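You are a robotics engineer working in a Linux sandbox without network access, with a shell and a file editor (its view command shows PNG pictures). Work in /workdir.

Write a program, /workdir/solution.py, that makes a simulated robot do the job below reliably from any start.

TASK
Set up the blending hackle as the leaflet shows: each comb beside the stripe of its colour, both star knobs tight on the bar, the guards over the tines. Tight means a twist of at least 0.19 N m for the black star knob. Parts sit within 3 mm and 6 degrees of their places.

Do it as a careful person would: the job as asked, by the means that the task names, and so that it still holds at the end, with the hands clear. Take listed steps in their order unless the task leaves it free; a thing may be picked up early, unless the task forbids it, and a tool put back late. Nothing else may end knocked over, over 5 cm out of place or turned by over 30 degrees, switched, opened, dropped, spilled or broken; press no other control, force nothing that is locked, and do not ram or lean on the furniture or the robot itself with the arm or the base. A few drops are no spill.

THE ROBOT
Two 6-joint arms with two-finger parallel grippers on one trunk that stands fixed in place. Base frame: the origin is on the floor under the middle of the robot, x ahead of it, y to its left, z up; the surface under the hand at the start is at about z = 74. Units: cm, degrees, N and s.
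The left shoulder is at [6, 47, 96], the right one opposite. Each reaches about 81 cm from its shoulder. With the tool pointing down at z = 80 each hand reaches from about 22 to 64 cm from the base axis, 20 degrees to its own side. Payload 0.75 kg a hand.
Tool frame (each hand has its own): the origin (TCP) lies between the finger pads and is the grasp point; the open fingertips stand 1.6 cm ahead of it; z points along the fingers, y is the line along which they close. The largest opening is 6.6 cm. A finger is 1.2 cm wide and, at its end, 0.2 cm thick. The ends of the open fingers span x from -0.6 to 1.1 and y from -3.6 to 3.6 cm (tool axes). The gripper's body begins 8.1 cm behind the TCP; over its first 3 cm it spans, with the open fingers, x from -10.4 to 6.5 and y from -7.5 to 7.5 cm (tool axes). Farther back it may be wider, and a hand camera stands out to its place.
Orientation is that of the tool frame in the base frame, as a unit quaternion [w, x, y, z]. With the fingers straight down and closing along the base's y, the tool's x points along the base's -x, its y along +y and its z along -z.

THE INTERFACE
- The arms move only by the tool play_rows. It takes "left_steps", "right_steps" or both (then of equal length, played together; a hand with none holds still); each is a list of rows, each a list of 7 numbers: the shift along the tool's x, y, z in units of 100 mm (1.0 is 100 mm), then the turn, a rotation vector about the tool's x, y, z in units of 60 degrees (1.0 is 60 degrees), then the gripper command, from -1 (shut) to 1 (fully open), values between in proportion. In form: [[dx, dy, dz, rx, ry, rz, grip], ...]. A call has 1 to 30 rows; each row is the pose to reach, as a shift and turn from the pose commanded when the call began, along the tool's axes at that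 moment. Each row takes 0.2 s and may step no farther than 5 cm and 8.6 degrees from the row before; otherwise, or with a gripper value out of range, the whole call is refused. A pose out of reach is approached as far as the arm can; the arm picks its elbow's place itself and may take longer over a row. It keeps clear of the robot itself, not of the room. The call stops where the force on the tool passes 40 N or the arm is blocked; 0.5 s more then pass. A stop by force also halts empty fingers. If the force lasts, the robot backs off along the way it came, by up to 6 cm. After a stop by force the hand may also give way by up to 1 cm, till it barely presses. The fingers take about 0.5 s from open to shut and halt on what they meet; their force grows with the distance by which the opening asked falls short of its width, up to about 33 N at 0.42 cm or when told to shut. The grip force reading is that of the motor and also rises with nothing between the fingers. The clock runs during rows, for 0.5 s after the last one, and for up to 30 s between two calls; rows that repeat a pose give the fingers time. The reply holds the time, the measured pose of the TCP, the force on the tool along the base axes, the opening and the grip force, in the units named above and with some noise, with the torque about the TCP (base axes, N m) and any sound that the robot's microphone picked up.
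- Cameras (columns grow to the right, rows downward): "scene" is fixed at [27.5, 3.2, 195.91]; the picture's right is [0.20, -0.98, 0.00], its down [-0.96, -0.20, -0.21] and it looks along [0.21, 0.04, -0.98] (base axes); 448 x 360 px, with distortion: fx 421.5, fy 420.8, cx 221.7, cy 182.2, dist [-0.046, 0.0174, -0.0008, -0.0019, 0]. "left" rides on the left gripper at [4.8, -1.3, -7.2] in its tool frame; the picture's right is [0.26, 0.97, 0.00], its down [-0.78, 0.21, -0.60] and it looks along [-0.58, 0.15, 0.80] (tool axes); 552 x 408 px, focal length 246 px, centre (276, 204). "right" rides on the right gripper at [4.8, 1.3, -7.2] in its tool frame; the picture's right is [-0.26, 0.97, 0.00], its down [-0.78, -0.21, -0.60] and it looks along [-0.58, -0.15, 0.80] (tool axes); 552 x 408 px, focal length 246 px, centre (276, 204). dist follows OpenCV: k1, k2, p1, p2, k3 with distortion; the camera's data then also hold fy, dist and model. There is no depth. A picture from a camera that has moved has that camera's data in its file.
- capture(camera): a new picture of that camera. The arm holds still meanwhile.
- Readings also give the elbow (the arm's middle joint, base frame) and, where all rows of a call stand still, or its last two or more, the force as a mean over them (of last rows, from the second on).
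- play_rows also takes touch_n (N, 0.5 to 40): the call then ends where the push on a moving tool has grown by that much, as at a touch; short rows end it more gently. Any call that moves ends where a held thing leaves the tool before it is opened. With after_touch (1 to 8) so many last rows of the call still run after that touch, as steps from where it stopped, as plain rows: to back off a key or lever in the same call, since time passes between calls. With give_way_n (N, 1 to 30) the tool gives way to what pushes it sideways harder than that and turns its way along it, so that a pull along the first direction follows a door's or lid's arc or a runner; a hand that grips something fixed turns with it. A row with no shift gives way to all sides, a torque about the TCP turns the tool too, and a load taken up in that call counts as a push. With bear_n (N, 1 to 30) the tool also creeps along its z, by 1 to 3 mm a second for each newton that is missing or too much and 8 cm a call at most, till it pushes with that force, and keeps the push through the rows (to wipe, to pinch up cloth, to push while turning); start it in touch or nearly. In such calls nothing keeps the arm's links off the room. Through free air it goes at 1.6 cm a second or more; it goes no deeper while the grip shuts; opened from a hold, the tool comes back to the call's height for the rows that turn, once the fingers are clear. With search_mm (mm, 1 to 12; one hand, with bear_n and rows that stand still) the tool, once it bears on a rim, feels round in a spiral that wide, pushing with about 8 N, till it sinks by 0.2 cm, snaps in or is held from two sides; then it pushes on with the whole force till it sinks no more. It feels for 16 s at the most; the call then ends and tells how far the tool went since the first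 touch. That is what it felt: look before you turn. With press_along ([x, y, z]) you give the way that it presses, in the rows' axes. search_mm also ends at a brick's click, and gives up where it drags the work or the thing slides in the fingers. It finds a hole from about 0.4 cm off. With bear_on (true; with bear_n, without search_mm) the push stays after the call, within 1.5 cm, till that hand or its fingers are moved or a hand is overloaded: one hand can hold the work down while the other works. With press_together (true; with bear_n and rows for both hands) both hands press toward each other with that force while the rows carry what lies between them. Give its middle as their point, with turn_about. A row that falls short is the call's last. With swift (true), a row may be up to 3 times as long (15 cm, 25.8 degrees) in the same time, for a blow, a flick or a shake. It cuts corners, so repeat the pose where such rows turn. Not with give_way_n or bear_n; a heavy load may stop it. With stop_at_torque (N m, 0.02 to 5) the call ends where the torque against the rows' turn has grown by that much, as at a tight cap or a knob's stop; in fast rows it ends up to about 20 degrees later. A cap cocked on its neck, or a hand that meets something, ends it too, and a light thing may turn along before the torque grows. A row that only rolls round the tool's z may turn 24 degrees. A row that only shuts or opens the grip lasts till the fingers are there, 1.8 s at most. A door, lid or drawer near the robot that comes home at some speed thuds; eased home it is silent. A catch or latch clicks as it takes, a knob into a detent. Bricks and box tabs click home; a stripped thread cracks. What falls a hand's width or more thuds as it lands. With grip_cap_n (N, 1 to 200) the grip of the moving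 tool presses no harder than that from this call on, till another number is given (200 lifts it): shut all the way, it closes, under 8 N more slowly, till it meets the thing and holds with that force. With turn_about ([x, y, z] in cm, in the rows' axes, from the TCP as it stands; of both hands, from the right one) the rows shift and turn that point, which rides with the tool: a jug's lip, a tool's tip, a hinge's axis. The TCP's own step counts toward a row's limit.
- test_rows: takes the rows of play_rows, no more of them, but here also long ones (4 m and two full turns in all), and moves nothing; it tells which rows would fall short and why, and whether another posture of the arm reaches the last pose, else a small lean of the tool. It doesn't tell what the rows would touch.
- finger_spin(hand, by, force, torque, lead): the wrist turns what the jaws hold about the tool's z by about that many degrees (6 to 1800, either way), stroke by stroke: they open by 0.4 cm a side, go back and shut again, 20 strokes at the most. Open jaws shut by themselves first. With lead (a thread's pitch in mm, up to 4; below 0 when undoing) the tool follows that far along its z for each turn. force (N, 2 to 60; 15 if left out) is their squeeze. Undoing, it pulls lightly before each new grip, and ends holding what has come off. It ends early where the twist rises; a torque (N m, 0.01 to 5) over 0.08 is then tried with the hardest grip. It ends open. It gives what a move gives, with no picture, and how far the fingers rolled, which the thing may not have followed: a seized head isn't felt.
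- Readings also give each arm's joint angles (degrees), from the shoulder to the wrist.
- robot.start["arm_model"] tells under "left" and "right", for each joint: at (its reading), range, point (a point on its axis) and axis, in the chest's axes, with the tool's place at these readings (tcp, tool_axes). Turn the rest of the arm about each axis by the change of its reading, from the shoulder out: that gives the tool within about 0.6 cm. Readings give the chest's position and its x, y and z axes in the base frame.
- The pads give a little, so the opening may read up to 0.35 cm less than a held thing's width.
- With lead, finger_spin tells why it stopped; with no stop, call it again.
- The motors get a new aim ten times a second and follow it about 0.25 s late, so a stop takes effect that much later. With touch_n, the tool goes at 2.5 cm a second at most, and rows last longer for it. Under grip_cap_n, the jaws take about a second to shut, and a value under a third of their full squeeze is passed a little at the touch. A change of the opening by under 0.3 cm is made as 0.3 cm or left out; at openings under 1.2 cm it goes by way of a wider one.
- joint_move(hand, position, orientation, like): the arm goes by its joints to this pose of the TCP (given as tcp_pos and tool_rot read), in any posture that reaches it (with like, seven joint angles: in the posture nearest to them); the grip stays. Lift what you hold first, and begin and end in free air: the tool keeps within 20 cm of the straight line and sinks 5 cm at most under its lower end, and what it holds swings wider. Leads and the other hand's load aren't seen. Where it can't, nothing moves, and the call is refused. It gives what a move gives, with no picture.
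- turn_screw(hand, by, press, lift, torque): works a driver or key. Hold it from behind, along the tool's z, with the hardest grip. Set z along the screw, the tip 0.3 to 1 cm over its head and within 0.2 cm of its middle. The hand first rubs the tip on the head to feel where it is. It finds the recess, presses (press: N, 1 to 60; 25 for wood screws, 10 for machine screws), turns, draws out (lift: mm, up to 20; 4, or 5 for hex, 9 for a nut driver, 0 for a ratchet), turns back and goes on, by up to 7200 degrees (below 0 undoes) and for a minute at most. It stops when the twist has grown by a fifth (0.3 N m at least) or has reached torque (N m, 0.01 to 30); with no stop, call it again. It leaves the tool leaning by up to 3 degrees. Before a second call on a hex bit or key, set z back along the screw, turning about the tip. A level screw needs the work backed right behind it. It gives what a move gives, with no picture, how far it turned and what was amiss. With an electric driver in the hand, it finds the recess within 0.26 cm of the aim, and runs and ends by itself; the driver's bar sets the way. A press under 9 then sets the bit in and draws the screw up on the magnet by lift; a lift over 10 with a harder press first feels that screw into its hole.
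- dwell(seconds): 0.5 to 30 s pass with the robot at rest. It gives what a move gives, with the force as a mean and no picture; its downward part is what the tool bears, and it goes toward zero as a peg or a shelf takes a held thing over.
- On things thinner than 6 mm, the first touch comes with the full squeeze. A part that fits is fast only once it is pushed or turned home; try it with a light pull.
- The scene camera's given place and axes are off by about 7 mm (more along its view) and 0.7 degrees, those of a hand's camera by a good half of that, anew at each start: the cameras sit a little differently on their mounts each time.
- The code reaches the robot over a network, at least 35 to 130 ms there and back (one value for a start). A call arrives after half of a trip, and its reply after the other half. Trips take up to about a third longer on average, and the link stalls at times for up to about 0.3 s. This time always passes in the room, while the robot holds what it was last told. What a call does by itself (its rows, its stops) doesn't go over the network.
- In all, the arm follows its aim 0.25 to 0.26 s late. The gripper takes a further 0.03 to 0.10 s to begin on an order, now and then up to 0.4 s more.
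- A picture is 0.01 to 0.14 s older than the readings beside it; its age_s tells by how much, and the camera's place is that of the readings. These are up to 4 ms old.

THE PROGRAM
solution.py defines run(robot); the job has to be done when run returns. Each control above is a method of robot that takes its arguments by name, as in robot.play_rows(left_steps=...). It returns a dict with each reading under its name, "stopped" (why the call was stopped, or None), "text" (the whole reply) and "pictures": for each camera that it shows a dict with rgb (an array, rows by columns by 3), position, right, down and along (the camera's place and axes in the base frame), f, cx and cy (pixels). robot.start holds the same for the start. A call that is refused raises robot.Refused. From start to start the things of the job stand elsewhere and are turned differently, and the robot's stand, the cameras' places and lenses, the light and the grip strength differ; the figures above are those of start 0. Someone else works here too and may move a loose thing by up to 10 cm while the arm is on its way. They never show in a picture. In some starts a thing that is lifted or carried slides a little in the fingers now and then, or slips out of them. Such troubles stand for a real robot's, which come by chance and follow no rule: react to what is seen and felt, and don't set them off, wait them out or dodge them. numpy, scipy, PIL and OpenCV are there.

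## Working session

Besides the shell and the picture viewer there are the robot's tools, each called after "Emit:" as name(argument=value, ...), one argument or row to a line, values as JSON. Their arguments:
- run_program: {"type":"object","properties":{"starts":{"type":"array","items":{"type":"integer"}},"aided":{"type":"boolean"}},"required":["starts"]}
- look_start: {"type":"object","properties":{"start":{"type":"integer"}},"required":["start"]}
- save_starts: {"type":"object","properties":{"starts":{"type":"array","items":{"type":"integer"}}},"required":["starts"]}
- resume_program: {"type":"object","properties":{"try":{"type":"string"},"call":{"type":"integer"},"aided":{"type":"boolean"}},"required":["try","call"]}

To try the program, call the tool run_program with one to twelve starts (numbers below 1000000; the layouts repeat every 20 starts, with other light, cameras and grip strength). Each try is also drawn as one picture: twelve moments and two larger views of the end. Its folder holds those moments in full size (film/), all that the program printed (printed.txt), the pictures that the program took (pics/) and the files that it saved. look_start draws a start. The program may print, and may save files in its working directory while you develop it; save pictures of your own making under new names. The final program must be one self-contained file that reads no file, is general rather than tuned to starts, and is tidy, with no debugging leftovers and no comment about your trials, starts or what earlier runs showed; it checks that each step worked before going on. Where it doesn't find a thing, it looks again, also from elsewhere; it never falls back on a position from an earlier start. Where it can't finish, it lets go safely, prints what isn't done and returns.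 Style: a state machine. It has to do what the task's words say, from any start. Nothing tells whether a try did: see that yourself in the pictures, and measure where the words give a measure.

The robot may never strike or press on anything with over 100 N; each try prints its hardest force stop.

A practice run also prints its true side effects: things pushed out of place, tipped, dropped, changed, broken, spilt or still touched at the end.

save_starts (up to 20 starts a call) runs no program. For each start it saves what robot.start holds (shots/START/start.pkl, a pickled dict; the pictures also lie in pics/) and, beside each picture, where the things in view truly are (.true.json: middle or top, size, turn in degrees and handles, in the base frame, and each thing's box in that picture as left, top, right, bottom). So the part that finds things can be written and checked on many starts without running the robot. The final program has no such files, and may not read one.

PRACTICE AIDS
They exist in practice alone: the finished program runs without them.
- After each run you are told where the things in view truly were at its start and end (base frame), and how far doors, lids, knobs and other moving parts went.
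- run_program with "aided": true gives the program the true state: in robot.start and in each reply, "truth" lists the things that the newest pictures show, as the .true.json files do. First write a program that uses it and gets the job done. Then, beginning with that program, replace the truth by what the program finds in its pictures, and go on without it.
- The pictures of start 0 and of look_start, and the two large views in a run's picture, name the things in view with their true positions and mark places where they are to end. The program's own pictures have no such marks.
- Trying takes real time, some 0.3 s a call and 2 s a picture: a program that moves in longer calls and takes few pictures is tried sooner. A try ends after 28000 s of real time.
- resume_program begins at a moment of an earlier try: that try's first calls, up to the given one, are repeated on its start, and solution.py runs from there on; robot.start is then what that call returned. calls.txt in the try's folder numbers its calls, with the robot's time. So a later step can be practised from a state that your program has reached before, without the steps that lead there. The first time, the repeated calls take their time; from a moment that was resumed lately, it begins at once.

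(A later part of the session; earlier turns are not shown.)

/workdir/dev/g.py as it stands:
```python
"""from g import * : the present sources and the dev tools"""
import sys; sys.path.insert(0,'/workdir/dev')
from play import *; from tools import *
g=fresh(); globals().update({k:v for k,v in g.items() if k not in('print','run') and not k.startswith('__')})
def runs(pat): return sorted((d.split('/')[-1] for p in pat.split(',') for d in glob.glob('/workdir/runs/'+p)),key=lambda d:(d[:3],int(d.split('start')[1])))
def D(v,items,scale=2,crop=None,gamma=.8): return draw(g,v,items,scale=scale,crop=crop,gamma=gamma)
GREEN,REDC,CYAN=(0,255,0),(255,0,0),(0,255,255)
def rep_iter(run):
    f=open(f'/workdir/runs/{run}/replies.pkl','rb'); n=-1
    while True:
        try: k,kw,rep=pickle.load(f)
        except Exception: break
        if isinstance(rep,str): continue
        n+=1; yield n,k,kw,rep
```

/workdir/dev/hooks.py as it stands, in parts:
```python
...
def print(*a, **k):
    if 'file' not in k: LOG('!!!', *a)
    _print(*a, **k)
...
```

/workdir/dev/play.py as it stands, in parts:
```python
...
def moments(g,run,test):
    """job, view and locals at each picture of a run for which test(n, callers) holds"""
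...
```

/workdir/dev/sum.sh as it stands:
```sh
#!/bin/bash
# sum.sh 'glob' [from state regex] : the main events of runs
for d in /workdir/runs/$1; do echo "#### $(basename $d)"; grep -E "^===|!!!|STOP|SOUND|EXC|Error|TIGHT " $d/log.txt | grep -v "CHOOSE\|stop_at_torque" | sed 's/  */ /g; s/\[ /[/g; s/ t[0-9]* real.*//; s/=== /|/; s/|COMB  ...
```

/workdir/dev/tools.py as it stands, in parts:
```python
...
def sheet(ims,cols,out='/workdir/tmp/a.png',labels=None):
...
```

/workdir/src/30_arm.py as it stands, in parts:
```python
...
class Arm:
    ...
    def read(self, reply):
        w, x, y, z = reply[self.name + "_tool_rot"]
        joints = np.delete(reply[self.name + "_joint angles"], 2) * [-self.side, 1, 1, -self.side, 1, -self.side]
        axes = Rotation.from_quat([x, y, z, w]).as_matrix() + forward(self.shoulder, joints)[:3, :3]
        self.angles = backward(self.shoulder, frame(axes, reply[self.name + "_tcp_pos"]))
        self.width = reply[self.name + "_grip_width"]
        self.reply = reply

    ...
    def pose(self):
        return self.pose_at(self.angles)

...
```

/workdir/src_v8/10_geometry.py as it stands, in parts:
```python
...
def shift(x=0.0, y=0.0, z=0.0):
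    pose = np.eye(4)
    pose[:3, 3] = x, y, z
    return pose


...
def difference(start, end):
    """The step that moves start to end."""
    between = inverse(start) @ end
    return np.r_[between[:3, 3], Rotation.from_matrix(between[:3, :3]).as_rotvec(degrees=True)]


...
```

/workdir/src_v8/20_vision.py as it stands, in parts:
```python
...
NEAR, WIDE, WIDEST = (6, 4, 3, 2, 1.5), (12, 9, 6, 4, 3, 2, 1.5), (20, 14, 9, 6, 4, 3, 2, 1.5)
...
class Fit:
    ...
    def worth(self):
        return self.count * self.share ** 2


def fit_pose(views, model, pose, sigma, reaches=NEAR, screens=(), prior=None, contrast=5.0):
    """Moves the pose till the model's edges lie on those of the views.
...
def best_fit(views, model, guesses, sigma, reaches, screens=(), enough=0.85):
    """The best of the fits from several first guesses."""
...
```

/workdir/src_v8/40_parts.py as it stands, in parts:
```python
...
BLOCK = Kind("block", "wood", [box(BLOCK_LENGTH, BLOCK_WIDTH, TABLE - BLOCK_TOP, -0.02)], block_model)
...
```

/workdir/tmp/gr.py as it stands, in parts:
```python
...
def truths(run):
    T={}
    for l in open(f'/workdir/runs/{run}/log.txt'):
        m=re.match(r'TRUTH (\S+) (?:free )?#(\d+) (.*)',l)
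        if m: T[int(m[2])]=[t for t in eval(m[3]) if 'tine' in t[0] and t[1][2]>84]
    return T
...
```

```bash
cd /workdir && dev/sum.sh '041_start507' 90; grep -n "see_block\|===" runs/041_start507/log.txt | sed -n 1,80p | cut -c1-170
```

```text
#### 041_start507
|STAGE #16 |STAGE #29 t45 t59 t74 t94 t97 t115 c115 c150 c168 c186 c205 c223 c242 c260 |BAR #280 !!! bar: something is in the right hand's way |RECOVER #291 |SURVEY #297 |BAR #324 |BAR #337 !!! bar: the block is not where it was |RECOVER #348 |SURVEY #355 !!! survey: the block is not where it was |RECOVER #384 |SURVEY #384 |BAR #411 !!! bar: the block is not where it was |RECOVER #422 |SURVEY #429 |BAR #454 !!! bar: the block is not where it was |RECOVER #465 |SURVEY #472 |BAR #503 !!! bar: something is in the left hand's way |RECOVER #519 |SURVEY #522 c549 !!! comb: the blue comb is not where it was |RECOVER #551 |SURVEY #551 |BAR #575 !!! bar: the fingers can't get at the bar |RECOVER #575 |SURVEY #575 c602 !!! comb: the blue comb is not where it was |RECOVER #604 |SURVEY #604 |BAR #628 !!! bar: the fingers can't get at the bar |RECOVER #628 
1:=== CALIBRATE #0 t0 real 0
2:=== SURVEY #0 t0 real 0
12:  see_block #6l share 0.97 n 298 [51.4   7.97 77.6 ] yaw 169 tilt 0 surprise 0 resid [-0.07  0.22 -0.22  0.61  0.27  0.34]
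14:  see_block #7r share 0.81 n 208 [51.26  7.66 77.6 ] yaw 169 tilt 0 surprise 0 resid [ 0.   -0.43 -0.28 -0.1   0.12  0.27]
18:  see_block #9l share 1.00 n 380 [51.53  7.59 77.6 ] yaw 169 tilt 0 surprise 0 resid [-0.02  0.03 -0.11  0.51  0.12  0.07]
20:  see_block #10r share 0.84 n 265 [51.64  7.69 77.6 ] yaw 169 tilt 0 surprise 0 resid [ 0.03 -0.45 -0.35 -0.55 -0.2   0.28]
22:  see_block #12l share 1.00 n 431 [51.62  7.71 77.6 ] yaw 169 tilt 0 surprise 0 resid [-0.01  0.   -0.06  0.42  0.1   0.04]
25:  see_block #15r share 0.86 n 269 [51.69  7.78 77.6 ] yaw 169 tilt 0 surprise 0 resid [-0.1  -0.25 -0.32 -0.67  0.18 -0.13]
63:=== CHOOSE #16 t22 real 54
65:=== STAGE #16 t22 real 54
79:=== CHOOSE #29 t64 real 136
81:=== STAGE #29 t64 real 136
97:=== CHOOSE #45 t98 real 170
99:=== TOW #45 t98 real 171
115:=== CHOOSE #59 t125 real 198
117:=== TOW #59 t125 real 199
122:  see_block #62l share 0.99 n 290 [51.73  7.75 77.6 ] yaw 169 tilt 0 surprise 0 resid [-0.    0.01  0.02  0.35  0.06 -0.08]
134:  see_block #74l share 1.00 n 498 [48.8  10.92 77.6 ] yaw 160 tilt 0 surprise 0 resid [-0.   -0.    0.01  0.74  0.06 -0.  ]
136:=== TOW #74 t153 real 223
140:  see_block #76l share 0.94 n 130 [48.81 10.9  77.6 ] yaw 159 tilt 0 surprise 0 resid [ 0.01 -0.    0.05  0.21 -0.31 -0.1 ]
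158:  see_block #94l share 0.98 n 449 [42.01  5.26 77.6 ] yaw 124 tilt 0 surprise 0 resid [ 0.   -0.    0.05 -0.61 -0.06 -0.  ]
160:=== TOW #94 t184 real 251
165:  see_block #97r share 0.72 n 304 [40.13  4.99 77.6 ] yaw 125 tilt 0 surprise 0 resid [-0.01  0.    0.11  2.03 -1.2   0.07]
167:=== TOW #97 t195 real 261
171:  see_block #99r share 0.97 n 153 [40.18  5.21 77.6 ] yaw 125 tilt 0 surprise 0 resid [ 0.09 -0.02  0.02  0.19 -1.2  -0.15]
187:  see_block #115r share 0.98 n 401 [38.57 -2.69 77.6 ] yaw 101 tilt 0 surprise 0 resid [ 0.01 -0.   -0.12 -0.21 -0.25 -0.01]
189:=== TOW #115 t229 real 291
192:=== CHOOSE #115 t229 real 291
194:=== COMB #115 t229 real 291
205:  see_block #125l share 1.00 n 135 [40.85 -2.99 77.6 ] yaw 100 tilt 0 surprise 0 resid [ 0.    0.02  0.1   0.41 -0.27  0.1 ]
209:  see_block #127l share 0.95 n 203 [40.82 -3.01 77.6 ] yaw 100 tilt 0 surprise 0 resid [-0.01  0.02  0.01  0.06  0.1   0.05]
213:  see_block #129l share 0.93 n 208 [40.84 -3.   77.6 ] yaw 100 tilt 0 surprise 0 resid [ 0.01 -0.01  0.01  0.71  0.19  0.03]
217:  see_block #131l share 0.96 n 213 [40.83 -2.99 77.6 ] yaw 100 tilt 0 surprise 0 resid [ 0.01 -0.    0.01 -0.12 -0.01 -0.05]
221:  see_block #133l share 0.94 n 204 [40.84 -2.98 77.6 ] yaw 100 tilt 0 surprise 0 resid [ 0.02 -0.    0.01  0.49  0.08  0.04]
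225:  see_block #135l share 0.94 n 211 [40.83 -2.99 77.6 ] yaw 100 tilt 0 surprise 0 resid [-0.02  0.01 -0.02 -0.24 -0.03  0.  ]
231:  see_block #139l share 0.95 n 209 [40.84 -2.98 77.6 ] yaw 100 tilt 0 surprise 0 resid [ 0.02 -0.02  0.02 -0.12 -0.03  0.  ]
235:  see_block #141l share 0.95 n 212 [40.83 -2.99 77.6 ] yaw 100 tilt 0 surprise 0 resid [-0.01  0.03  0.02  0.52  0.07  0.11]
239:  see_block #143l share 0.94 n 205 [40.84 -2.98 77.6 ] yaw 100 tilt 0 surprise 0 resid [ 0.01 -0.04 -0.01 -0.14  0.01 -0.06]
243:  see_block #145l share 0.93 n 212 [40.84 -2.98 77.6 ] yaw 100 tilt 0 surprise 0 resid [ 0.    0.01  0.01 -0.18 -0.12 -0.01]
250:  see_block #150l share 1.00 n 288 [40.84 -2.98 77.6 ] yaw 100 tilt 0 surprise 0 resid [-0.    0.    0.01  0.17  0.02 -0.03]
252:=== CHOOSE #150 t271 real 334
254:=== COMB #150 t271 real 334
264:  see_block #159l share 0.99 n 222 [40.83 -2.98 77.6 ] yaw 100 tilt 0 surprise 0 resid [ 0.01  0.01 -0.    0.27  0.05 -0.01]
268:  see_block #161l share 1.00 n 325 [40.82 -3.   77.6 ] yaw 100 tilt 0 surprise 0 resid [-0.02  0.03 -0.    0.05  0.    0.04]
272:  see_block #163l share 0.99 n 325 [40.81 -3.   77.6 ] yaw 100 tilt 0 surprise 0 resid [ 0.01  0.02  0.03 -0.34 -0.24  0.13]
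279:  see_block #168l share 0.96 n 467 [40.81 -3.01 77.6 ] yaw 100 tilt 0 surprise 0 resid [-0.    0.01  0.01  0.11  0.09 -0.  ]
281:=== CHOOSE #168 t299 real 358
283:=== COMB #168 t299 real 358
293:  see_block #177l share 0.99 n 327 [40.8  -3.01 77.6 ] yaw 100 tilt 0 surprise 0 resid [ 0.02  0.01 -0.    0.32 -0.03 -0.04]
297:  see_block #179l share 0.97 n 336 [40.79 -3.01 77.6 ] yaw 100 tilt 0 surprise 0 resid [ 0.01  0.02 -0.   -0.32 -0.08 -0.05]
301:  see_block #181l share 0.97 n 334 [40.79 -3.01 77.6 ] yaw 100 tilt 0 surprise 0 resid [-0.    0.   -0.   -0.54 -0.05  0.01]
308:  see_block #186l share 0.96 n 534 [40.79 -3.   77.6 ] yaw 100 tilt 0 surprise 0 resid [0.02 0.   0.03 0.39 0.13 0.06]
310:=== CHOOSE #186 t327 real 383
312:=== COMB #186 t327 real 383
322:  see_block #196l share 1.00 n 266 [40.78 -3.01 77.6 ] yaw 100 tilt 0 surprise 0 resid [-0.    0.01  0.03  0.4   0.15  0.06]
326:  see_block #198l share 0.98 n 259 [40.77 -3.01 77.6 ] yaw 100 tilt 0 surprise 0 resid [-0.    0.02  0.03  0.07  0.32  0.04]
330:  see_block #200l share 0.99 n 238 [40.77 -3.02 77.6 ] yaw 100 tilt 0 surprise 0 resid [-0.01  0.01  0.04  0.24  0.4  -0.02]
337:  see_block #205l share 0.98 n 509 [40.77 -3.02 77.6 ] yaw 100 tilt 0 surprise 0 resid [-0.01 -0.01 -0.01  0.21  0.13  0.03]
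339:=== CHOOSE #205 t356 real 413
341:=== COMB #205 t356 real 413
351:  see_block #214l share 1.00 n 20 [40.77 -3.03 77.6 ] yaw 100 tilt 0 surprise 0 resid [-0.02  0.    0.   -0.08 -0.02  0.06]
355:  see_block #216l share 0.92 n 69 [40.77 -3.05 77.6 ] yaw 100 tilt 0 surprise 0 resid [-0.08  0.02 -0.06 -0.18 -0.25  0.13]
359:  see_block #218l share 0.90 n 77 [40.77 -3.06 77.6 ] yaw 100 tilt 0 surprise 0 resid [-0.07  0.01  0.06  0.64 -0.31  0.14]
366:  see_block #223l share 0.99 n 186 [40.78 -3.06 77.6 ] yaw 100 tilt 0 surprise 0 resid [ 0.01 -0.04 -0.03  0.27  0.12 -0.09]
368:=== CHOOSE #223 t384 real 439
370:=== COMB #223 t384 real 439
381:  see_block #233l share 1.00 n 117 [40.78 -3.06 77.6 ] yaw 100 tilt 0 surprise 0 resid [ 0.02  0.01 -0.04  0.18  0.11 -0.02]
385:  see_block #235l share 0.95 n 151 [40.77 -3.06 77.6 ] yaw 100 tilt 0 surprise 0 resid [ 0.    0.01 -0.06 -0.37  0.48 -0.09]
389:  see_block #237l share 0.95 n 140 [40.77 -3.06 77.6 ] yaw 100 tilt 0 surprise 0 resid [-0.03 -0.01 -0.1  -0.16  0.55 -0.08]
396:  see_block #242l share 0.98 n 321 [40.77 -3.06 77.6 ] yaw 100 tilt 0 surprise 0 resid [0.   0.01 0.   0.08 0.05 0.01]
398:=== CHOOSE #242 t413 real 466
400:=== COMB #242 t413 real 466
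410:  see_block #251l share 1.00 n 221 [40.77 -3.06 77.6 ] yaw 100 tilt 0 surprise 0 resid [ 0.01 -0.   -0.03  0.55  0.08 -0.07]
414:  see_block #253l share 0.99 n 198 [40.76 -3.05 77.6 ] yaw 100 tilt 0 surprise 0 resid [ 0.01  0.02 -0.03 -0.02 -0.01 -0.03]
418:  see_block #255l share 0.98 n 197 [40.76 -3.04 77.6 ] yaw 100 tilt 0 surprise 0 resid [ 0.01  0.01 -0.03 -0.32  0.01 -0.05]
425:  see_block #260l share 0.97 n 394 [40.75 -3.04 77.6 ] yaw 100 tilt 0 surprise 0 resid [ 0.01  0.   -0.02  0.14  0.13  0.04]
427:=== CHOOSE #260 t440 real 489
429:=== COMB #260 t440 real 490
439:  see_block #269l share 1.00 n 221 [40.74 -3.05 77.6 ] yaw 100 tilt 0 surprise 0 resid [-0.01  0.03 -0.06  0.29  0.05 -0.05]
443:  see_block #271l share 0.99 n 182 [40.74 -3.05 77.6 ] yaw 100 tilt 0 surprise 0 resid [-0.   -0.01 -0.01  0.38  0.18  0.05]
```

```bash
cd /workdir && sed -n 1,27p runs/041_start507/log.txt | cut -c1-190; ls runs/041_start507; grep -n "BAR #280" -A 32 runs/041_start507/log.txt | cut -c1-200; cat dev/play.py | head -70; cat dev/tools.py
```

```text
=== CALIBRATE #0 t0 real 0
=== SURVEY #0 t0 real 0
    #1 t3 l rows 9 tip [ 29.09  34.78 105.97] miss [ 0.09 -0.22 -0.03] lean 10 w 6.61 F [5.7, -3.4, 2.2] 
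    #1 t3 r rows 12 tip [ 29.16 -34.96 106.01] miss [0.16 0.04 0.01] lean 10 w 6.61 F [6.2, 4.1, 3.6] 
    #2 t4 l rows 2 tip [ 29.04  35.03 106.02] miss [0.04 0.03 0.02] lean 10 w 6.61 F [4.8, -3.4, 4.2] 
    #2 t4 r rows 2 tip [ 29.09 -34.97 106.03] miss [0.09 0.03 0.03] lean 10 w 6.61 F [6.7, 2.3, 3.6] 
  see_tray #3l share 0.89 n 234 [45.84 33.23 74.74] yaw -4 tilt 4 surprise -1
  see_tray #4r share 0.85 n 273 [ 48.87 -36.03  76.27] yaw -1 tilt 3 surprise -1
    #5 t8 l rows 15 tip [ 41.84  52.01 103.79] miss [-0.16  0.01 -0.21] lean 0 w 6.61 F [-7.4, -0.9, -4.4] 
    #5 t8 r rows 15 tip [ 41.6  -52.08 103.72] miss [-0.4  -0.08 -0.28] lean 0 w 6.61 F [-8.1, 1.1, -4.4] 
  see_tray #6l share 0.96 n 305 [47.97 36.13 75.53] yaw -4 tilt 1 surprise -1
  see_block #6l share 0.97 n 298 [51.4   7.97 77.6 ] yaw 169 tilt 0 surprise 0 resid [-0.07  0.22 -0.22  0.61  0.27  0.34]
  see_tray #7r share 0.78 n 233 [ 47.75 -34.94  74.84] yaw -2 tilt 1 surprise -1
  see_block #7r share 0.81 n 208 [51.26  7.66 77.6 ] yaw 169 tilt 0 surprise 0 resid [ 0.   -0.43 -0.28 -0.1   0.12  0.27]
    #8 t12 l rows 9 tip [ 41.78  35.32 104.04] miss [-0.22  0.32  0.04] lean 0 w 6.61 F [-6.7, 2.1, -3.3] 
    #8 t12 r rows 8 tip [ 42.07 -35.07 103.75] miss [ 0.07 -0.07 -0.25] lean 0 w 6.61 F [-8.3, -2.9, -4.0] 
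  see_tray #9l share 0.91 n 212 [47.43 36.13 75.41] yaw -4 tilt 0 surprise -1
  see_block #9l share 1.00 n 380 [51.53  7.59 77.6 ] yaw 169 tilt 0 surprise 0 resid [-0.02  0.03 -0.11  0.51  0.12  0.07]
  see_tray #10r share 0.89 n 220 [ 46.76 -33.49  75.29] yaw 0 tilt 1 surprise -1
  see_block #10r share 0.84 n 265 [51.64  7.69 77.6 ] yaw 169 tilt 0 surprise 0 resid [ 0.03 -0.45 -0.35 -0.55 -0.2   0.28]
    #11 t14 l rows 9 tip [ 38.02  17.12 103.84] miss [ 0.02  0.12 -0.16] lean 4 w 6.61 F [-4.5, 4.7, -3.5] 
  see_block #12l share 1.00 n 431 [51.62  7.71 77.6 ] yaw 169 tilt 0 surprise 0 resid [-0.01  0.   -0.06  0.42  0.1   0.04]
    #13 t17 l rows 9 tip [ 42.1  34.8 104.1] miss [ 0.1 -0.2  0.1] lean 0 w 6.61 F [10.2, -3.4, 3.6] 
    #14 t19 r rows 9 tip [ 38.16 -17.09 103.92] miss [ 0.16 -0.09 -0.08] lean 4 w 6.61 F [-6.8, -6.7, -5.3] 
  see_block #15r share 0.86 n 269 [51.69  7.78 77.6 ] yaw 169 tilt 0 surprise 0 resid [-0.1  -0.25 -0.32 -0.67  0.18 -0.13]
    #16 t22 r rows 9 tip [ 42.06 -34.86 104.14] miss [0.06 0.14 0.14] lean 1 w 6.61 F [10.8, 3.0, 4.1] 
  spot  share 0.00 n 0 blue comb edge 27.6 
calls.txt
film
film.png
log.txt
pics
printed.txt
replies.pkl
solution.py
states.pkl
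views.pkl
462:=== BAR #280 t468 real 514
463-    #281 t472 l rows 14 tip [ 28.84  34.96 105.93] miss [-0.16 -0.04 -0.07] lean 10 w 6.61 F [5.9, -3.4, 2.1] 
464-    #282 t475 r rows 16 tip [ 46.42 -54.44  78.58] miss [-0.05 -0.15  0.  ] lean 16 w 4.03 F [0.2, 0.3, 3.2] 
465-  sight #283r share 0.99 n 87 bar [ 47.78 -54.57  75.3 ] yaw 0 tilt 0 off [ 0.07 -0.31 -0.05 -0.01 -0.01  0.05]
466-    #284 grip r 3.7 -> 3.64 0.1
467-    #285 t478 r rows 7 tip [ 47.65 -54.38  74.16] miss [-0.14  0.18 -0.03] lean 16 w 3.64 F [-7.2, 2.5, 9.0] 
468-    #286 grip r 0.0 -> 2.24 32.1
469-    #287 t481 r rows 5 tip [ 47.63 -54.65  76.95] miss [-0.03  0.08 -0.22] lean 16 w 2.24 F [3.9, -0.6, -7.8] 
470-  see_held #288r share 0.95 n 77 bar moved [ 0.02  0.01  0.    0.15 -0.18 -0.42]
471-!!! bar: something is in the right hand's way
472-=== RECOVER #291 t492 real 534
473-    #293 t499 r rows 33 tip [ 47.55 -54.19  76.23] miss [-0.09  0.39  0.56] lean 16 w 2.24 F [-0.2, 0.6, 2.9] 
474-  see_held #294r share 0.97 n 83 bar moved [ 0.01 -0.01 -0.03 -0.05 -8.46  0.3 ]
475-    #295 t502 r rows 8 tip [ 47.42 -54.41  74.11] miss [-0.07  0.14  0.03] lean 8 w 2.24 F [-9.5, 1.3, 3.8] push [-6.36  0.62  8.44] twist 0.03
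476-    #296 grip r 3.7 -> 3.64 0.0
477-    #297 t504 r rows 5 tip [ 47.49 -54.24  77.36] miss [ 0.    0.15 -0.2 ] lean 8 w 3.64 F [-0.9, 0.4, -6.3] 
478-=== SURVEY #297 t504 real 546
479-    #298 t508 r rows 16 tip [ 28.95 -34.92 105.93] miss [-0.05  0.08 -0.07] lean 11 w 3.64 F [4.9, 3.7, 4.3] 
480-    #299 t510 l rows 5 tip [ 32.4   33.62 103.17] miss [-0.24  0.21 -0.1 ] lean 9 w 6.61 F [-5.1, 3.1, -1.7] 
481-    #299 t510 r rows 5 tip [ 32.37 -33.39 103.05] miss [-0.26  0.02 -0.22] lean 10 w 6.61 F [-7.1, -3.3, -3.2] 
482-  see_tray #300l share 0.98 n 270 [47.75 36.06 75.3 ] yaw -4 tilt 0 surprise -1
483-  see_tray #301r share 0.94 n 247 [ 47.06 -33.3   75.28] yaw 0 tilt 0 surprise -1
484-    #302 t513 l rows 15 tip [ 45.65  50.45 101.26] miss [ 0.01  0.04 -0.01] lean 0 w 6.61 F [-8.9, -0.9, -3.0] 
485-    #302 t513 r rows 15 tip [ 45.56 -50.41 101.42] miss [-0.07  0.    0.15] lean 0 w 6.61 F [-6.1, 1.8, -1.0] 
486-  see_tray #303l share 0.91 n 288 [47.72 36.13 75.33] yaw -4 tilt 0 surprise -1
487-  see_block #303l share 0.86 n 100 [40.73 -3.09 77.6 ] yaw 100 tilt 0 surprise 0 resid [-0.25  0.06 -0.1   0.36  0.58  0.13]
488-  see_tray #304r share 0.74 n 226 [ 47.17 -33.26  75.49] yaw 0 tilt 0 surprise -1
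489-  see_block #304r share 0.83 n 65 [38.61 -2.84 77.6 ] yaw 101 tilt 0 surprise 0 resid [ 0.67 -0.09 -0.5   0.   -0.64  0.31]
490-    #305 t516 l rows 9 tip [ 45.6   33.57 101.27] miss [-0.04  0.16  0.  ] lean 0 w 6.61 F [-8.1, 3.1, -2.8] 
491-    #305 t516 r rows 9 tip [ 45.74 -33.65 101.17] miss [ 0.1  -0.24 -0.1 ] lean 0 w 6.61 F [-10.3, -3.1, -3.7] 
492-  see_tray #306l share 0.91 n 220 [47.7  36.13 75.4 ] yaw -4 tilt 1 surprise -1
493-  see_block #306l share 0.84 n 151 [40.61 -3.22 77.6 ] yaw 100 tilt 0 surprise 0 resid [-0.5   0.01 -0.3   5.76  1.57  0.18]
494-  see_tray #307r share 0.86 n 230 [ 47.19 -33.25  75.34] yaw 0 tilt 1 surprise -1
"""replays a recorded run through the present dev build; gives its globals"""
import sys; sys.path.insert(0,'/workdir/dev')
import tools, glob, numpy as np, re, pickle
def fresh(log='/workdir/tmp/log.txt', pre=''):
    g={'LOGNAME':log}
    for f in sorted(glob.glob('/workdir/src/[0-9]*.py')): exec(compile(open(f).read(),f,'exec'),g)
    exec(pre,g); exec(compile(open('/workdir/dev/hooks.py').read(),'hooks','exec'),g); return g
def replay(run,upto=None,pre='',g=None):
    g=g or fresh(pre=pre)
    try: g['run'](tools.Replay(run,upto))
    except tools.EndOfReplay as e: print('end of replay',e)
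    return g
def states(run):
    f=open(f'/workdir/runs/{run}/states.pkl','rb'); out=[]
    while True:
        try: out.append(pickle.load(f))
        except EOFError: return out
def survey_views(g,run,k=0):
    """a job after the k-th survey of a run, and that survey's views (screens not yet added)"""
    S=states(run); i=[n for n,s in enumerate(S) if s[1]=='SURVEY'][k]; R=tools.replies(run)
    class Rb: start=R[0][2]; Refused=Exception
    j=g['Job'](Rb); after=S[i+1] if i+1<len(S) else None
    g['_restore'](j,after[2]); V=[]; n=0
    for name,kw,rep in R[1:]:
        if isinstance(rep,str): continue
        n+=1
        if n>after[0]: break
        if 'left_tcp_pos' in rep:
            for a in j.arms: a.read(rep)
        if n>S[i][0]:
            for c,p in rep.get('pictures',{}).items():
                a=getattr(j,c); v=g['_view'](a,p); v.n=n; V.append(v)
    j.loose=[]; return j,V

import functools, zlib
@functools.lru_cache(1)
def _replies(run): return [r for r in tools.replies(run) if not isinstance(r[2],str)]
def index(run):
    f=open(f'/workdir/runs/{run}/views.pkl','rb'); out=[]
    while True:
        try: out.append(pickle.load(f))
        except EOFError: return out
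def moments(g,run,test):
    """job, view and locals at each picture of a run for which test(n, callers) holds"""
    R=_replies(run); first=index(run)[0][0]; off=0 if first<5 else states(run)[0][0]
    for n,hand,chain,loc,z in index(run):
        if not test(n,chain): continue
        class Rb: start=R[0][2]; Refused=Exception
        j=g['Job'](Rb); parts=g['_restore'](j,pickle.loads(zlib.decompress(z))); a=getattr(j,hand)
        v=g['_view'](a,R[n-off][2]['pictures'][hand]); v.n=n; v.chain=chain
        yield j,v,{**loc,'part':parts.get(loc.get('part'))}
def job_at(g,run,n):
    """the job as it stood when the state at call n began"""
    R=tools.replies(run)[:1] if False else None
    f=open(f'/workdir/runs/{run}/replies.pkl','rb'); st=pickle.load(f)[2]
    class Rb: start=st; Refused=Exception
    j=g['Job'](Rb); f=open(f'/workdir/runs/{run}/states.pkl','rb')
    while True:
        s=pickle.load(f)
        if s[0]>=n: break
    g['_restore'](j,s[2]); return j
import sys, glob, pickle, json
sys.path.insert(0,'/workdir/dev')
import numpy as np
np.set_printoptions(linewidth=200,suppress=True,precision=2)
def load(g, upto=99):
    for f in sorted(glob.glob('/workdir/src/[0-9]*.py')):
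        if int(f.split('/')[-1][:2])<=upto: exec(compile(open(f).read(),f,'exec'),g)
def draw(g, view, items, scale=2, crop=None, rot=True, gamma=1.0):
    """items: (pose, rows or model, colour)"""
    cv2=g['cv2']
    im=cv2.resize((255*(np.clip(view.rgb,0,255)/255)**gamma).astype('u1'),None,fx=scale,fy=scale,interpolation=cv2.INTER_CUBIC)
    allp=[]
    for it in items:
        pose,model,col=it[:3]; screens=it[3] if len(it)>3 else ()
        rows=model(g['apply'](g['inverse'](pose),view.eye)) if callable(model) else np.array(model,float)
        P=g['apply'](pose,rows[:,:3])
        if callable(model): P=P[view.shows(P,screens)]
        px=view.project(P); allp.append(px)
        for u in (px+.5)*scale-.5:
            if abs(u).max()<5000: cv2.circle(im,(int(u[0]*16),int(u[1]*16)),int(16*(1 if scale<4 else 1.5)),col,-1,cv2.LINE_AA,4)
    if crop is not None:
        if np.isscalar(crop):
            c=np.vstack(allp).mean(0) if len(np.vstack(allp)) else view.centre; crop=(c[0],c[1],crop,crop)
        w,h=int(crop[2]*scale),int(crop[3]*scale)
        im=cv2.getRectSubPix(im,(w,h),(float(round(crop[0]*scale)),float(round(crop[1]*scale))))
    return im[::-1,::-1].copy() if rot else im
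def sheet(ims,cols,out='/workdir/tmp/a.png',labels=None):
    import cv2
    h=max(i.shape[0] for i in ims); w=max(i.shape[1] for i in ims)
    W=np.zeros(((len(ims)+cols-1)//cols*h,cols*w,3),'u1')
    for k,i in enumerate(ims):
        i=np.ascontiguousarray(i)
        if labels: cv2.putText(i,str(labels[k]),(3,14),0,.5,(255,255,0),1,cv2.LINE_AA)
        W[k//cols*h:k//cols*h+i.shape[0],k%cols*w:k%cols*w+i.shape[1]]=i
    cv2.imwrite(out,W[...,::-1])
def replies(run):
    f=open(f'/workdir/runs/{run}/replies.pkl','rb'); out=[]
    while True:
        try: out.append(pickle.load(f))
        except (EOFError,pickle.UnpicklingError): return out
class EndOfReplay(Exception): pass
class Replay:
    replay=True
    class Refused(Exception): pass
    def __init__(s,run,upto=None): s.log=replies(run)[:upto and upto+1]; s.start=s.log[0][2]; s.i=0
    def __getattr__(s,k):
        def call(**kw):
            s.i+=1
            if s.i>=len(s.log) or s.log[s.i][0]!=k: raise EndOfReplay(s.i,k)
            if isinstance(s.log[s.i][2],str): raise s.Refused(s.log[s.i][2])
            return s.log[s.i][2]
        return call
def truth(s):
    T={}
    for f in glob.glob(f'/workdir/shots/{s%20}/pics/*.true.json'):
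        for t in json.load(open(f))['things']: T[(t['name'],tuple(t['centre']))]=t
    return list(T.values())
def pics(g,run):
    """all views of a recorded run, with finger-calibrated but otherwise raw arms"""
    r=Replay(run); arms={h:g['Arm'](r,h) for h in('left','right')}; out=[]
    for h,a in arms.items(): a.find_fingers(r.start['pictures'][h])
    for n,(k,kw,rep) in enumerate(r.log):
        if isinstance(rep,str): continue
        if 'left_tcp_pos' in rep:
            for a in arms.values(): a.read(rep)
        for c,p in rep.get('pictures',{}).items():
            if c in arms: v=arms[c].view(p); v.n=n; v.width=arms[c].width; out.append(v)
    return arms,out
def oldpics(g,run):
    """views from a run's pics folder (open fingers assumed)"""
    import cv2
    class R: pass
    r=R(); r.start=pickle.load(open('/workdir/shots/0/start.pkl','rb')); arms={h:g['Arm'](r,h) for h in('left','right')}; out=[]
    for f in sorted(glob.glob(f'/workdir/runs/{run}/pics/*.png')):
        n,h=f.split('/')[-1][:-4].split('_')
        if h not in arms: continue
        p=json.load(open(f[:-3]+'json')); p['rgb']=cv2.imread(f)[...,::-1]; a=arms[h]
        if n=='000': a.find_fingers(p)
        a.angles=g['backward'](a.shoulder,g['frame'](np.array([p['right'],p['down'],p['along']]).T,p['position'])@g['inverse'](g['CAMERAS'][h]))
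        v=a.view(p); v.n=int(n); out.append(v)
    return arms,out
def shades(v,rot=True):
    S=lambda n:(v.shade(n)[...,None]+1)/2
    im=S('red')*[255,0,0]+S('blue')*[0,80,255]+S('wood')*[230,170,40]+S('table')*[0,150,0]+S('grey')*[150,150,150]
    im=np.clip(im*(1-S('black'))*(.4+.6*S('free')),0,255).astype('u1'); return im[::-1,::-1].copy() if rot else im
def refine(g,model,P,obs,sigma,reach=2,its=4,prior=None,screens=(),spacing=None):
    """model(P)->model(eye); obs: list of [views,pose]; refines P and the poses"""
    G=type('G',(),g); P=np.array(P,float); n=len(P); P0=P.copy(); prior=np.ones(n)*.3 if prior is None else np.array(prior); pri=[o[1] for o in obs]
    ap,mv,inv=g['apply'],g['moved'],g['inverse']
    for it in range(its):
        H=np.diag(1/prior**2); b0=-(P-P0)/prior**2; sh=[]; rs=[]; ms=[model(P+1e-4*e) for e in np.eye(n)]; m0=model(P)
        for o,p0 in zip(obs,pri):
            sc=o[2] if len(o)>2 else screens
            f=g['fit_pose'](o[0],m0,o[1],sigma,(reach,reach),sc,prior=p0); o[1]=f.pose; sh.append(f.share); J=[];r=[]
            for v in o[0]:
                eye=ap(inv(f.pose),v.eye); rows=m0(eye); others=[m(eye) for m in ms]
                if len(rows)==0 or any(len(x)!=len(rows) for x in others): continue
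                near=[x[np.linalg.norm(x[None,:,:3]-rows[:,None,:3],axis=2).argmin(1)] for x in others]
                k=v.shows(ap(f.pose,rows[:,:3]),sc)
                if not k.any(): continue
                px,nn,off,fo=g['match_edges'](v,f.pose,rows[k],reach,5)
                ch=[v.project(ap(mv(f.pose,1e-4*s),rows[k,:3]))-px for s in np.eye(6)]+[v.project(ap(f.pose,x[k,:3]))-px for x in near]
                J.append(np.einsum('knd,nd->nk',1e4*np.array(ch),nn)[fo]); r.append(off[fo])
            if not J: continue
            J=np.vstack(J); r=np.concatenate(r); w=2/(1+(r/(reach/3))**2); rs.append(r)
            A=J.T@(J*w[:,None]); b=J.T@(w*r); S=np.array(sigma,float); A[:6,:6]+=np.diag(1/S**2); b[:6]-=g['difference'](p0,f.pose)/S**2
            Ai=np.linalg.inv(A[:6,:6]); H=H+A[6:,6:]-A[6:,:6]@Ai@A[:6,6:]; b0=b0+b[6:]-A[6:,:6]@Ai@b[:6]
        P=P+np.linalg.solve(H,b0)
    print(P.round(3).tolist(),'+-',np.sqrt(np.diag(np.linalg.inv(H))).round(3).tolist(),'share',np.round(np.percentile(sh,[0,25,50]),2),'med %.3f'%np.median(abs(np.concatenate(rs))))
    return P
def balanced(g,run):
    arms,V=oldpics(g,run)
    for a in arms.values():
        vs=[v for v in V if v.arm is a and v.n]; a.balance(vs[0])
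        for v in vs[1:]: v.rgb=np.minimum(v.rgb*a.gains,255*a.gains.min()).astype('f4')
    return arms,V
def show(g,run,ns,cols=3,crop=(290,150,270,270),scale=2,gamma=.8):
    arms,V=pics(g,run); V={v.n:v for v in V if v.n}
    sheet([draw(g,V[n],[],scale=scale,crop=crop,gamma=gamma) for n in ns],cols,labels=ns)
```

```bash
cd /workdir && cat > tmp/c1.py <<'EOF'
import sys; sys.path.insert(0,'/workdir/dev')
from g import *
ims=[]
for j,v,loc in moments(g,'041_start507',lambda n,c:n in (7,10,15,97)):
    f=fit_pose([v], block_model, j.block, [1, 1, 0.5, 2, 2, 3], NEAR)
    f2=fit_pose([v], block_model, j.block, [2, 2, 1, 3, 3, 5], (16, *WIDE))
    f3=best_fit([v], block_model, [j.block@shift(x,y) for x in (0,-2,2) for y in (0,-1.5,1.5)], [3, 3, 1.5, 4, 4, 8], WIDE)
    print(v.n, [(round(q.share,2),q.count,q.pose[:3,3]) for q in (f,f2,f3)], 'errors', j.right.errors.round(1))
    ims.append(D(v,[(f.pose,block_model,GREEN),(f3.pose,block_model,REDC)],scale=1.5))
sheet(ims,2)
EOF
python tmp/c1.py; grep -E "NEAR|WIDE" src/20_vision.py | head
```

```text
7 [(0.47, 121, array([51.57,  7.81, 77.46])), (0.45, 114, array([52.26,  9.49, 76.46])), (0.57, 142, array([52.29,  9.19, 75.63]))] errors [ 0.  -0.  -0.   0.   0.  -0.  -0.  -0.   0.  -0.   0.   0.  -0.   0.1  0.1  2.5  0.2  0.4  0.  -0.   0.   0.  -0.  -0.  -0.   0. ]
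10 [(0.84, 264, array([51.65,  8.09, 77.15])), (0.99, 313, array([49.56,  8.1 , 77.43])), (0.99, 313, array([49.56,  8.1 , 77.43]))] errors [ 0.   0.   0.   0.1 -0.1 -0.  -0.1  0.   0.  -0.  -0.3 -0.  -0.   0.1  0.3  3.6  0.9 -1.3 -0.1 -0.  -0.  -0.1  0.1  0.1 -0.  -0. ]
15 [(0.86, 269, array([52.02,  7.84, 77.18])), (1.0, 346, array([49.76,  8.05, 77.42])), (1.0, 346, array([49.76,  8.05, 77.42]))] errors [ 0.   0.   0.   0.1 -0.   0.  -0.1  0.   0.  -0.  -0.3 -0.   0.  -0.   0.3  3.5  0.9 -1.2 -0.1 -0.  -0.  -0.   0.   0.1 -0.  -0. ]
97 [(0.18, 85, array([41.94,  5.14, 77.76])), (0.37, 172, array([41.25,  5.42, 78.55])), (0.99, 407, array([39.85,  5.54, 77.79]))] errors [ 0.   0.   0.   0.2 -0.   0.  -0.1  0.   0.  -0.  -0.4 -0.   0.2 -0.1  0.3  3.5  0.9 -1.   0.1 -0.   0.  -0.1 -0.   0.1 -0.1 -0. ]
NEAR, WIDE, WIDEST = (6, 4, 3, 2, 1.5), (12, 9, 6, 4, 3, 2, 1.5), (20, 14, 9, 6, 4, 3, 2, 1.5)
        values = cv2.remap(image, maps, None, cv2.INTER_LINEAR, borderMode=cv2.BORDER_REPLICATE)
def fit_pose(views, model, pose, sigma, reaches=NEAR, screens=(), prior=None, contrast=5.0):
```

View /workdir/tmp/a.png

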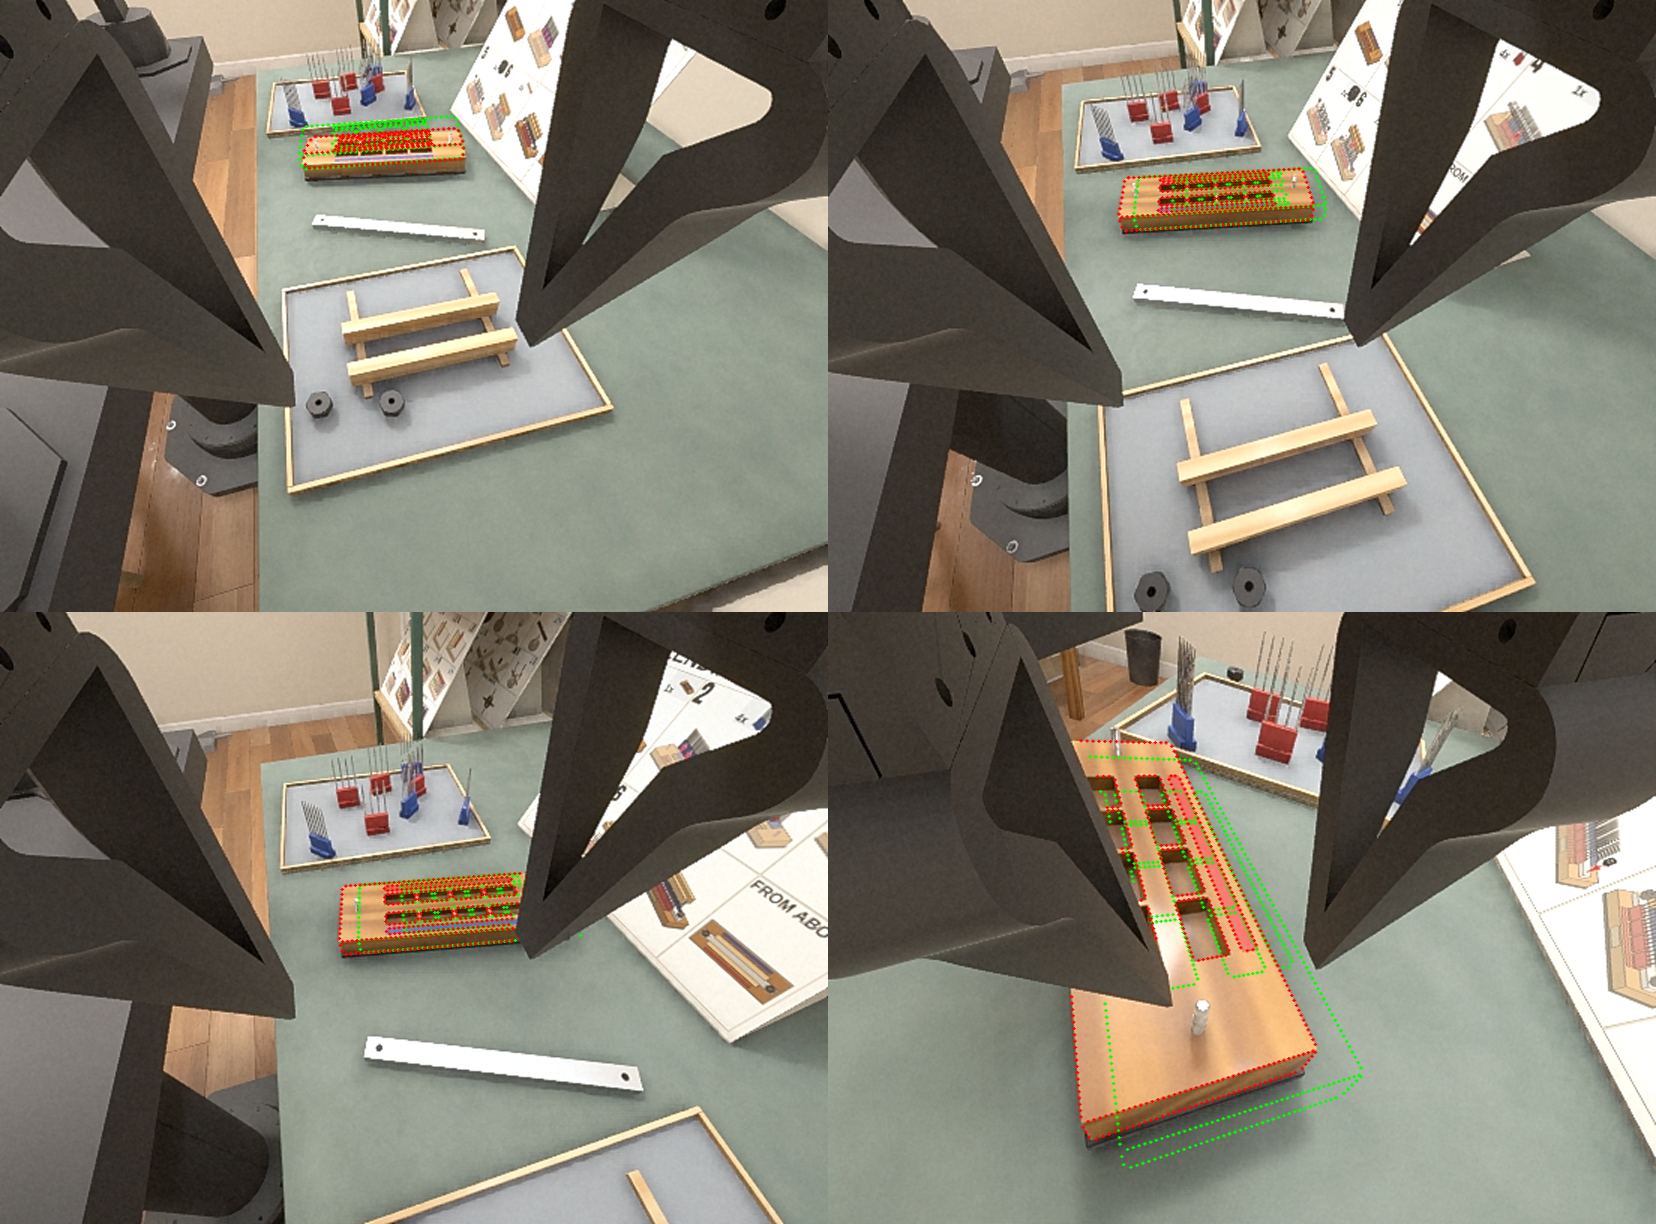

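```bash
cd /workdir && sed -n '/^def match_edges/,$p' src/20_vision.py
```

```text
def match_edges(view, pose, rows, reach, contrast):
    """For each sample: its pixel, its normal in the picture, how far along that the edge lies, and if one does."""
    points = apply(pose, rows[:, :3])
    pixels = view.project(points)
    tangent = unit(view.project(points + 0.01 * rows[:, 3:6] @ pose[:3, :3].T) - pixels)
    normal = tangent[:, ::-1] * [-1, 1]
    outward = view.project(points + 0.01 * rows[:, 6:9] @ pose[:3, :3].T) - pixels
    normal *= np.where((outward * normal).sum(1) < 0, -1, 1)[:, None]
    steps = np.arange(-reach - 1.0, reach + 1.01, 0.5)
    line = pixels[:, None] + steps[:, None] * normal[:, None]
    colours = sum(view.sample(view.rgb, line + side * tangent[:, None]) for side in (-1, 0, 1)) / 3
    fall = colours[:, :-2] - colours[:, 2:]
    slope = np.where(rows[:, 12:] > 0, (fall * rows[:, None, 9:12]).sum(2), 0.6 * np.linalg.norm(fall, axis=2))
    middle, steps = slope[:, 1:-1], steps[2:-2]
    peaks = (middle >= slope[:, :-2]) & (middle > slope[:, 2:]) & (middle > contrast)
    score = peaks * np.sqrt(np.abs(middle)) * np.exp(-0.5 * (steps / (0.7 * reach + 0.5)) ** 2)
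    best, each = score.argmax(1), np.arange(len(rows))
    before, peak, after = (slope[each, best + k] for k in range(3))
    offset = steps[best] + 0.25 * (before - after) / np.minimum(before - 2 * peak + after, -1e-6)
    return pixels, normal, offset, peaks[each, best]


class Fit:
    """A fitted pose, how many edge samples agree with it, how many were expected, and its covariance."""

    def __init__(self, pose, count, expected, covariance):
        self.pose, self.count, self.expected, self.covariance = pose, count, expected, covariance
        self.share = count / max(expected, 1)
        self.kind = None

    def worth(self):
        return self.count * self.share ** 2


def fit_pose(views, model, pose, sigma, reaches=NEAR, screens=(), prior=None, contrast=5.0):
    """Moves the pose till the model's edges lie on those of the views.

    model(eye) gives the edge samples; sigma tells how far the pose may stray from the prior, in its own axes."""
    prior = pose if prior is None else prior
    stiffness = 1 / np.asarray(sigma, float) ** 2
    for reach in reaches:
        slopes, offsets, expected = [np.zeros((0, 6))], [np.zeros(0)], 0
        for view in views:
            rows = model(apply(inverse(pose), view.eye))
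            rows = rows[view.shows(apply(pose, rows[:, :3]), screens)]
            if len(rows) == 0:
                continue
            pixels, normal, offset, found = match_edges(view, pose, rows, reach, contrast)
            change = [view.project(apply(moved(pose, 1e-3 * step), rows[:, :3])) - pixels for step in np.eye(6)]
            slopes.append(np.einsum("knd,nd->nk", 1e3 * np.array(change), normal)[found])
            offsets.append(offset[found])
            expected += len(rows)
        slopes, offsets = np.vstack(slopes), np.concatenate(offsets)
        step, strayed = np.zeros(6), difference(prior, pose)
        for scale in np.geomspace(reach, max(reach / 5, 0.35), 5):
            weight = 2 / (1 + ((offsets - slopes @ step) / scale) ** 2) ** 2 / max(scale, 1.0) ** 2
            information = slopes.T @ (slopes * weight[:, None]) + np.diag(stiffness)
            step = np.linalg.solve(information, slopes.T @ (weight * offsets) - stiffness * strayed)
        pose = moved(pose, step)
    count = int((np.abs(offsets - slopes @ step) < 0.8).sum())
    return Fit(pose, count, expected, np.linalg.inv(information))


def best_fit(views, model, guesses, sigma, reaches, screens=(), enough=0.85):
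    """The best of the fits from several first guesses."""
    fits = []
    for guess in guesses:
        fits.append(fit_pose(views, model, guess, sigma, reaches, screens))
        if fits[-1].share > enough and fits[-1].count > 15:
            break
    return max(fits, key=Fit.worth)
```

```bash
cd /workdir && cat > tmp/c2.py <<'EOF'
import sys; sys.path.insert(0,'/workdir/dev')
from g import *
import re,time
tot=0
for run in runs(sys.argv[1]):
    low={int(m[1]):float(m[2]) for m in re.finditer(r'see_block #(\d+)\w share ([\d.]+) n (\d+)',open(f'/workdir/runs/{run}/log.txt').read()) if float(m[2])<0.93}
    out=[]; t=time.time()
    try:
      for j,v,loc in moments(g,run,lambda n,c:n in low):
        if j.block is None: continue
        screens=j.screens([BLOCK]); sigma=[1, 1, 0.5, 2, 2, 3]
        fit=fit_pose([v], block_model, j.block, sigma, NEAR, screens)
        if fit.share<0.75: fit = fit_pose([v], block_model, j.block, [2, 2, 1, 3, 3, 5], (16, *WIDE), screens)
        if fit.share<0.7: continue
        al=best_fit([v], block_model, [fit.pose @ shift(x) for x in (1.5, -1.5, 3, -3, 4.5, -4.5)], sigma, NEAR, screens, 0.97)
        tot+=1
        d=difference(fit.pose,al.pose)
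        if al.worth()>fit.worth() and abs(d[0])>0.4: out.append('   #%d %s %s %.2f/%d -> %.2f/%d x%.2f dx %.1f'%(v.n,v.arm.name[0],v.chain[1],fit.share,fit.count,al.share,al.count,al.worth()/fit.worth(),d[0]))
    except Exception as e: print('err',repr(e))
    print(run,len(low),'%.0fs'%(time.time()-t),*out[:12],sep='\n' if out else ' ',flush=True)
print(tot)
EOF
timeout 560 python tmp/c2.py '041*'
```

```text
041_start500 20 6s
041_start501
15
5s
   #190 l hover 0.92/161 -> 0.92/170 x1.06 dx 4.5
   #196 l hover 0.92/178 -> 0.91/185 x1.03 dx 4.5
   #198 l hover 0.92/179 -> 0.92/188 x1.06 dx 4.5
   #228 l hover 0.90/184 -> 0.98/164 x1.07 dx 4.5
041_start502
58
17s
   #875 l review 0.82/278 -> 0.87/263 x1.07 dx 1.2
041_start503 20 6s
041_start504
30
9s
   #203 l hover 0.91/189 -> 0.92/201 x1.08 dx 4.5
041_start505 11 3s
041_start506 43 13s
041_start507
75
15s
   #10 r survey 0.84/264 -> 0.99/313 x1.66 dx 2.1
   #15 r survey 0.86/269 -> 1.00/346 x1.72 dx 2.3
041_start510
39
12s
   #427 l review 0.87/202 -> 0.89/206 x1.07 dx 1.2
   #1092 r review 0.85/185 -> 0.87/186 x1.05 dx -2.6
041_start514
51
15s
   #370 l survey 0.90/56 -> 0.92/57 x1.05 dx -0.6
041_start517 100 32s
041_start518
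28
9s
   #278 l hover 0.92/176 -> 0.98/159 x1.01 dx 4.5
   #282 l hover 0.91/165 -> 0.97/147 x1.03 dx 4.5
455
```

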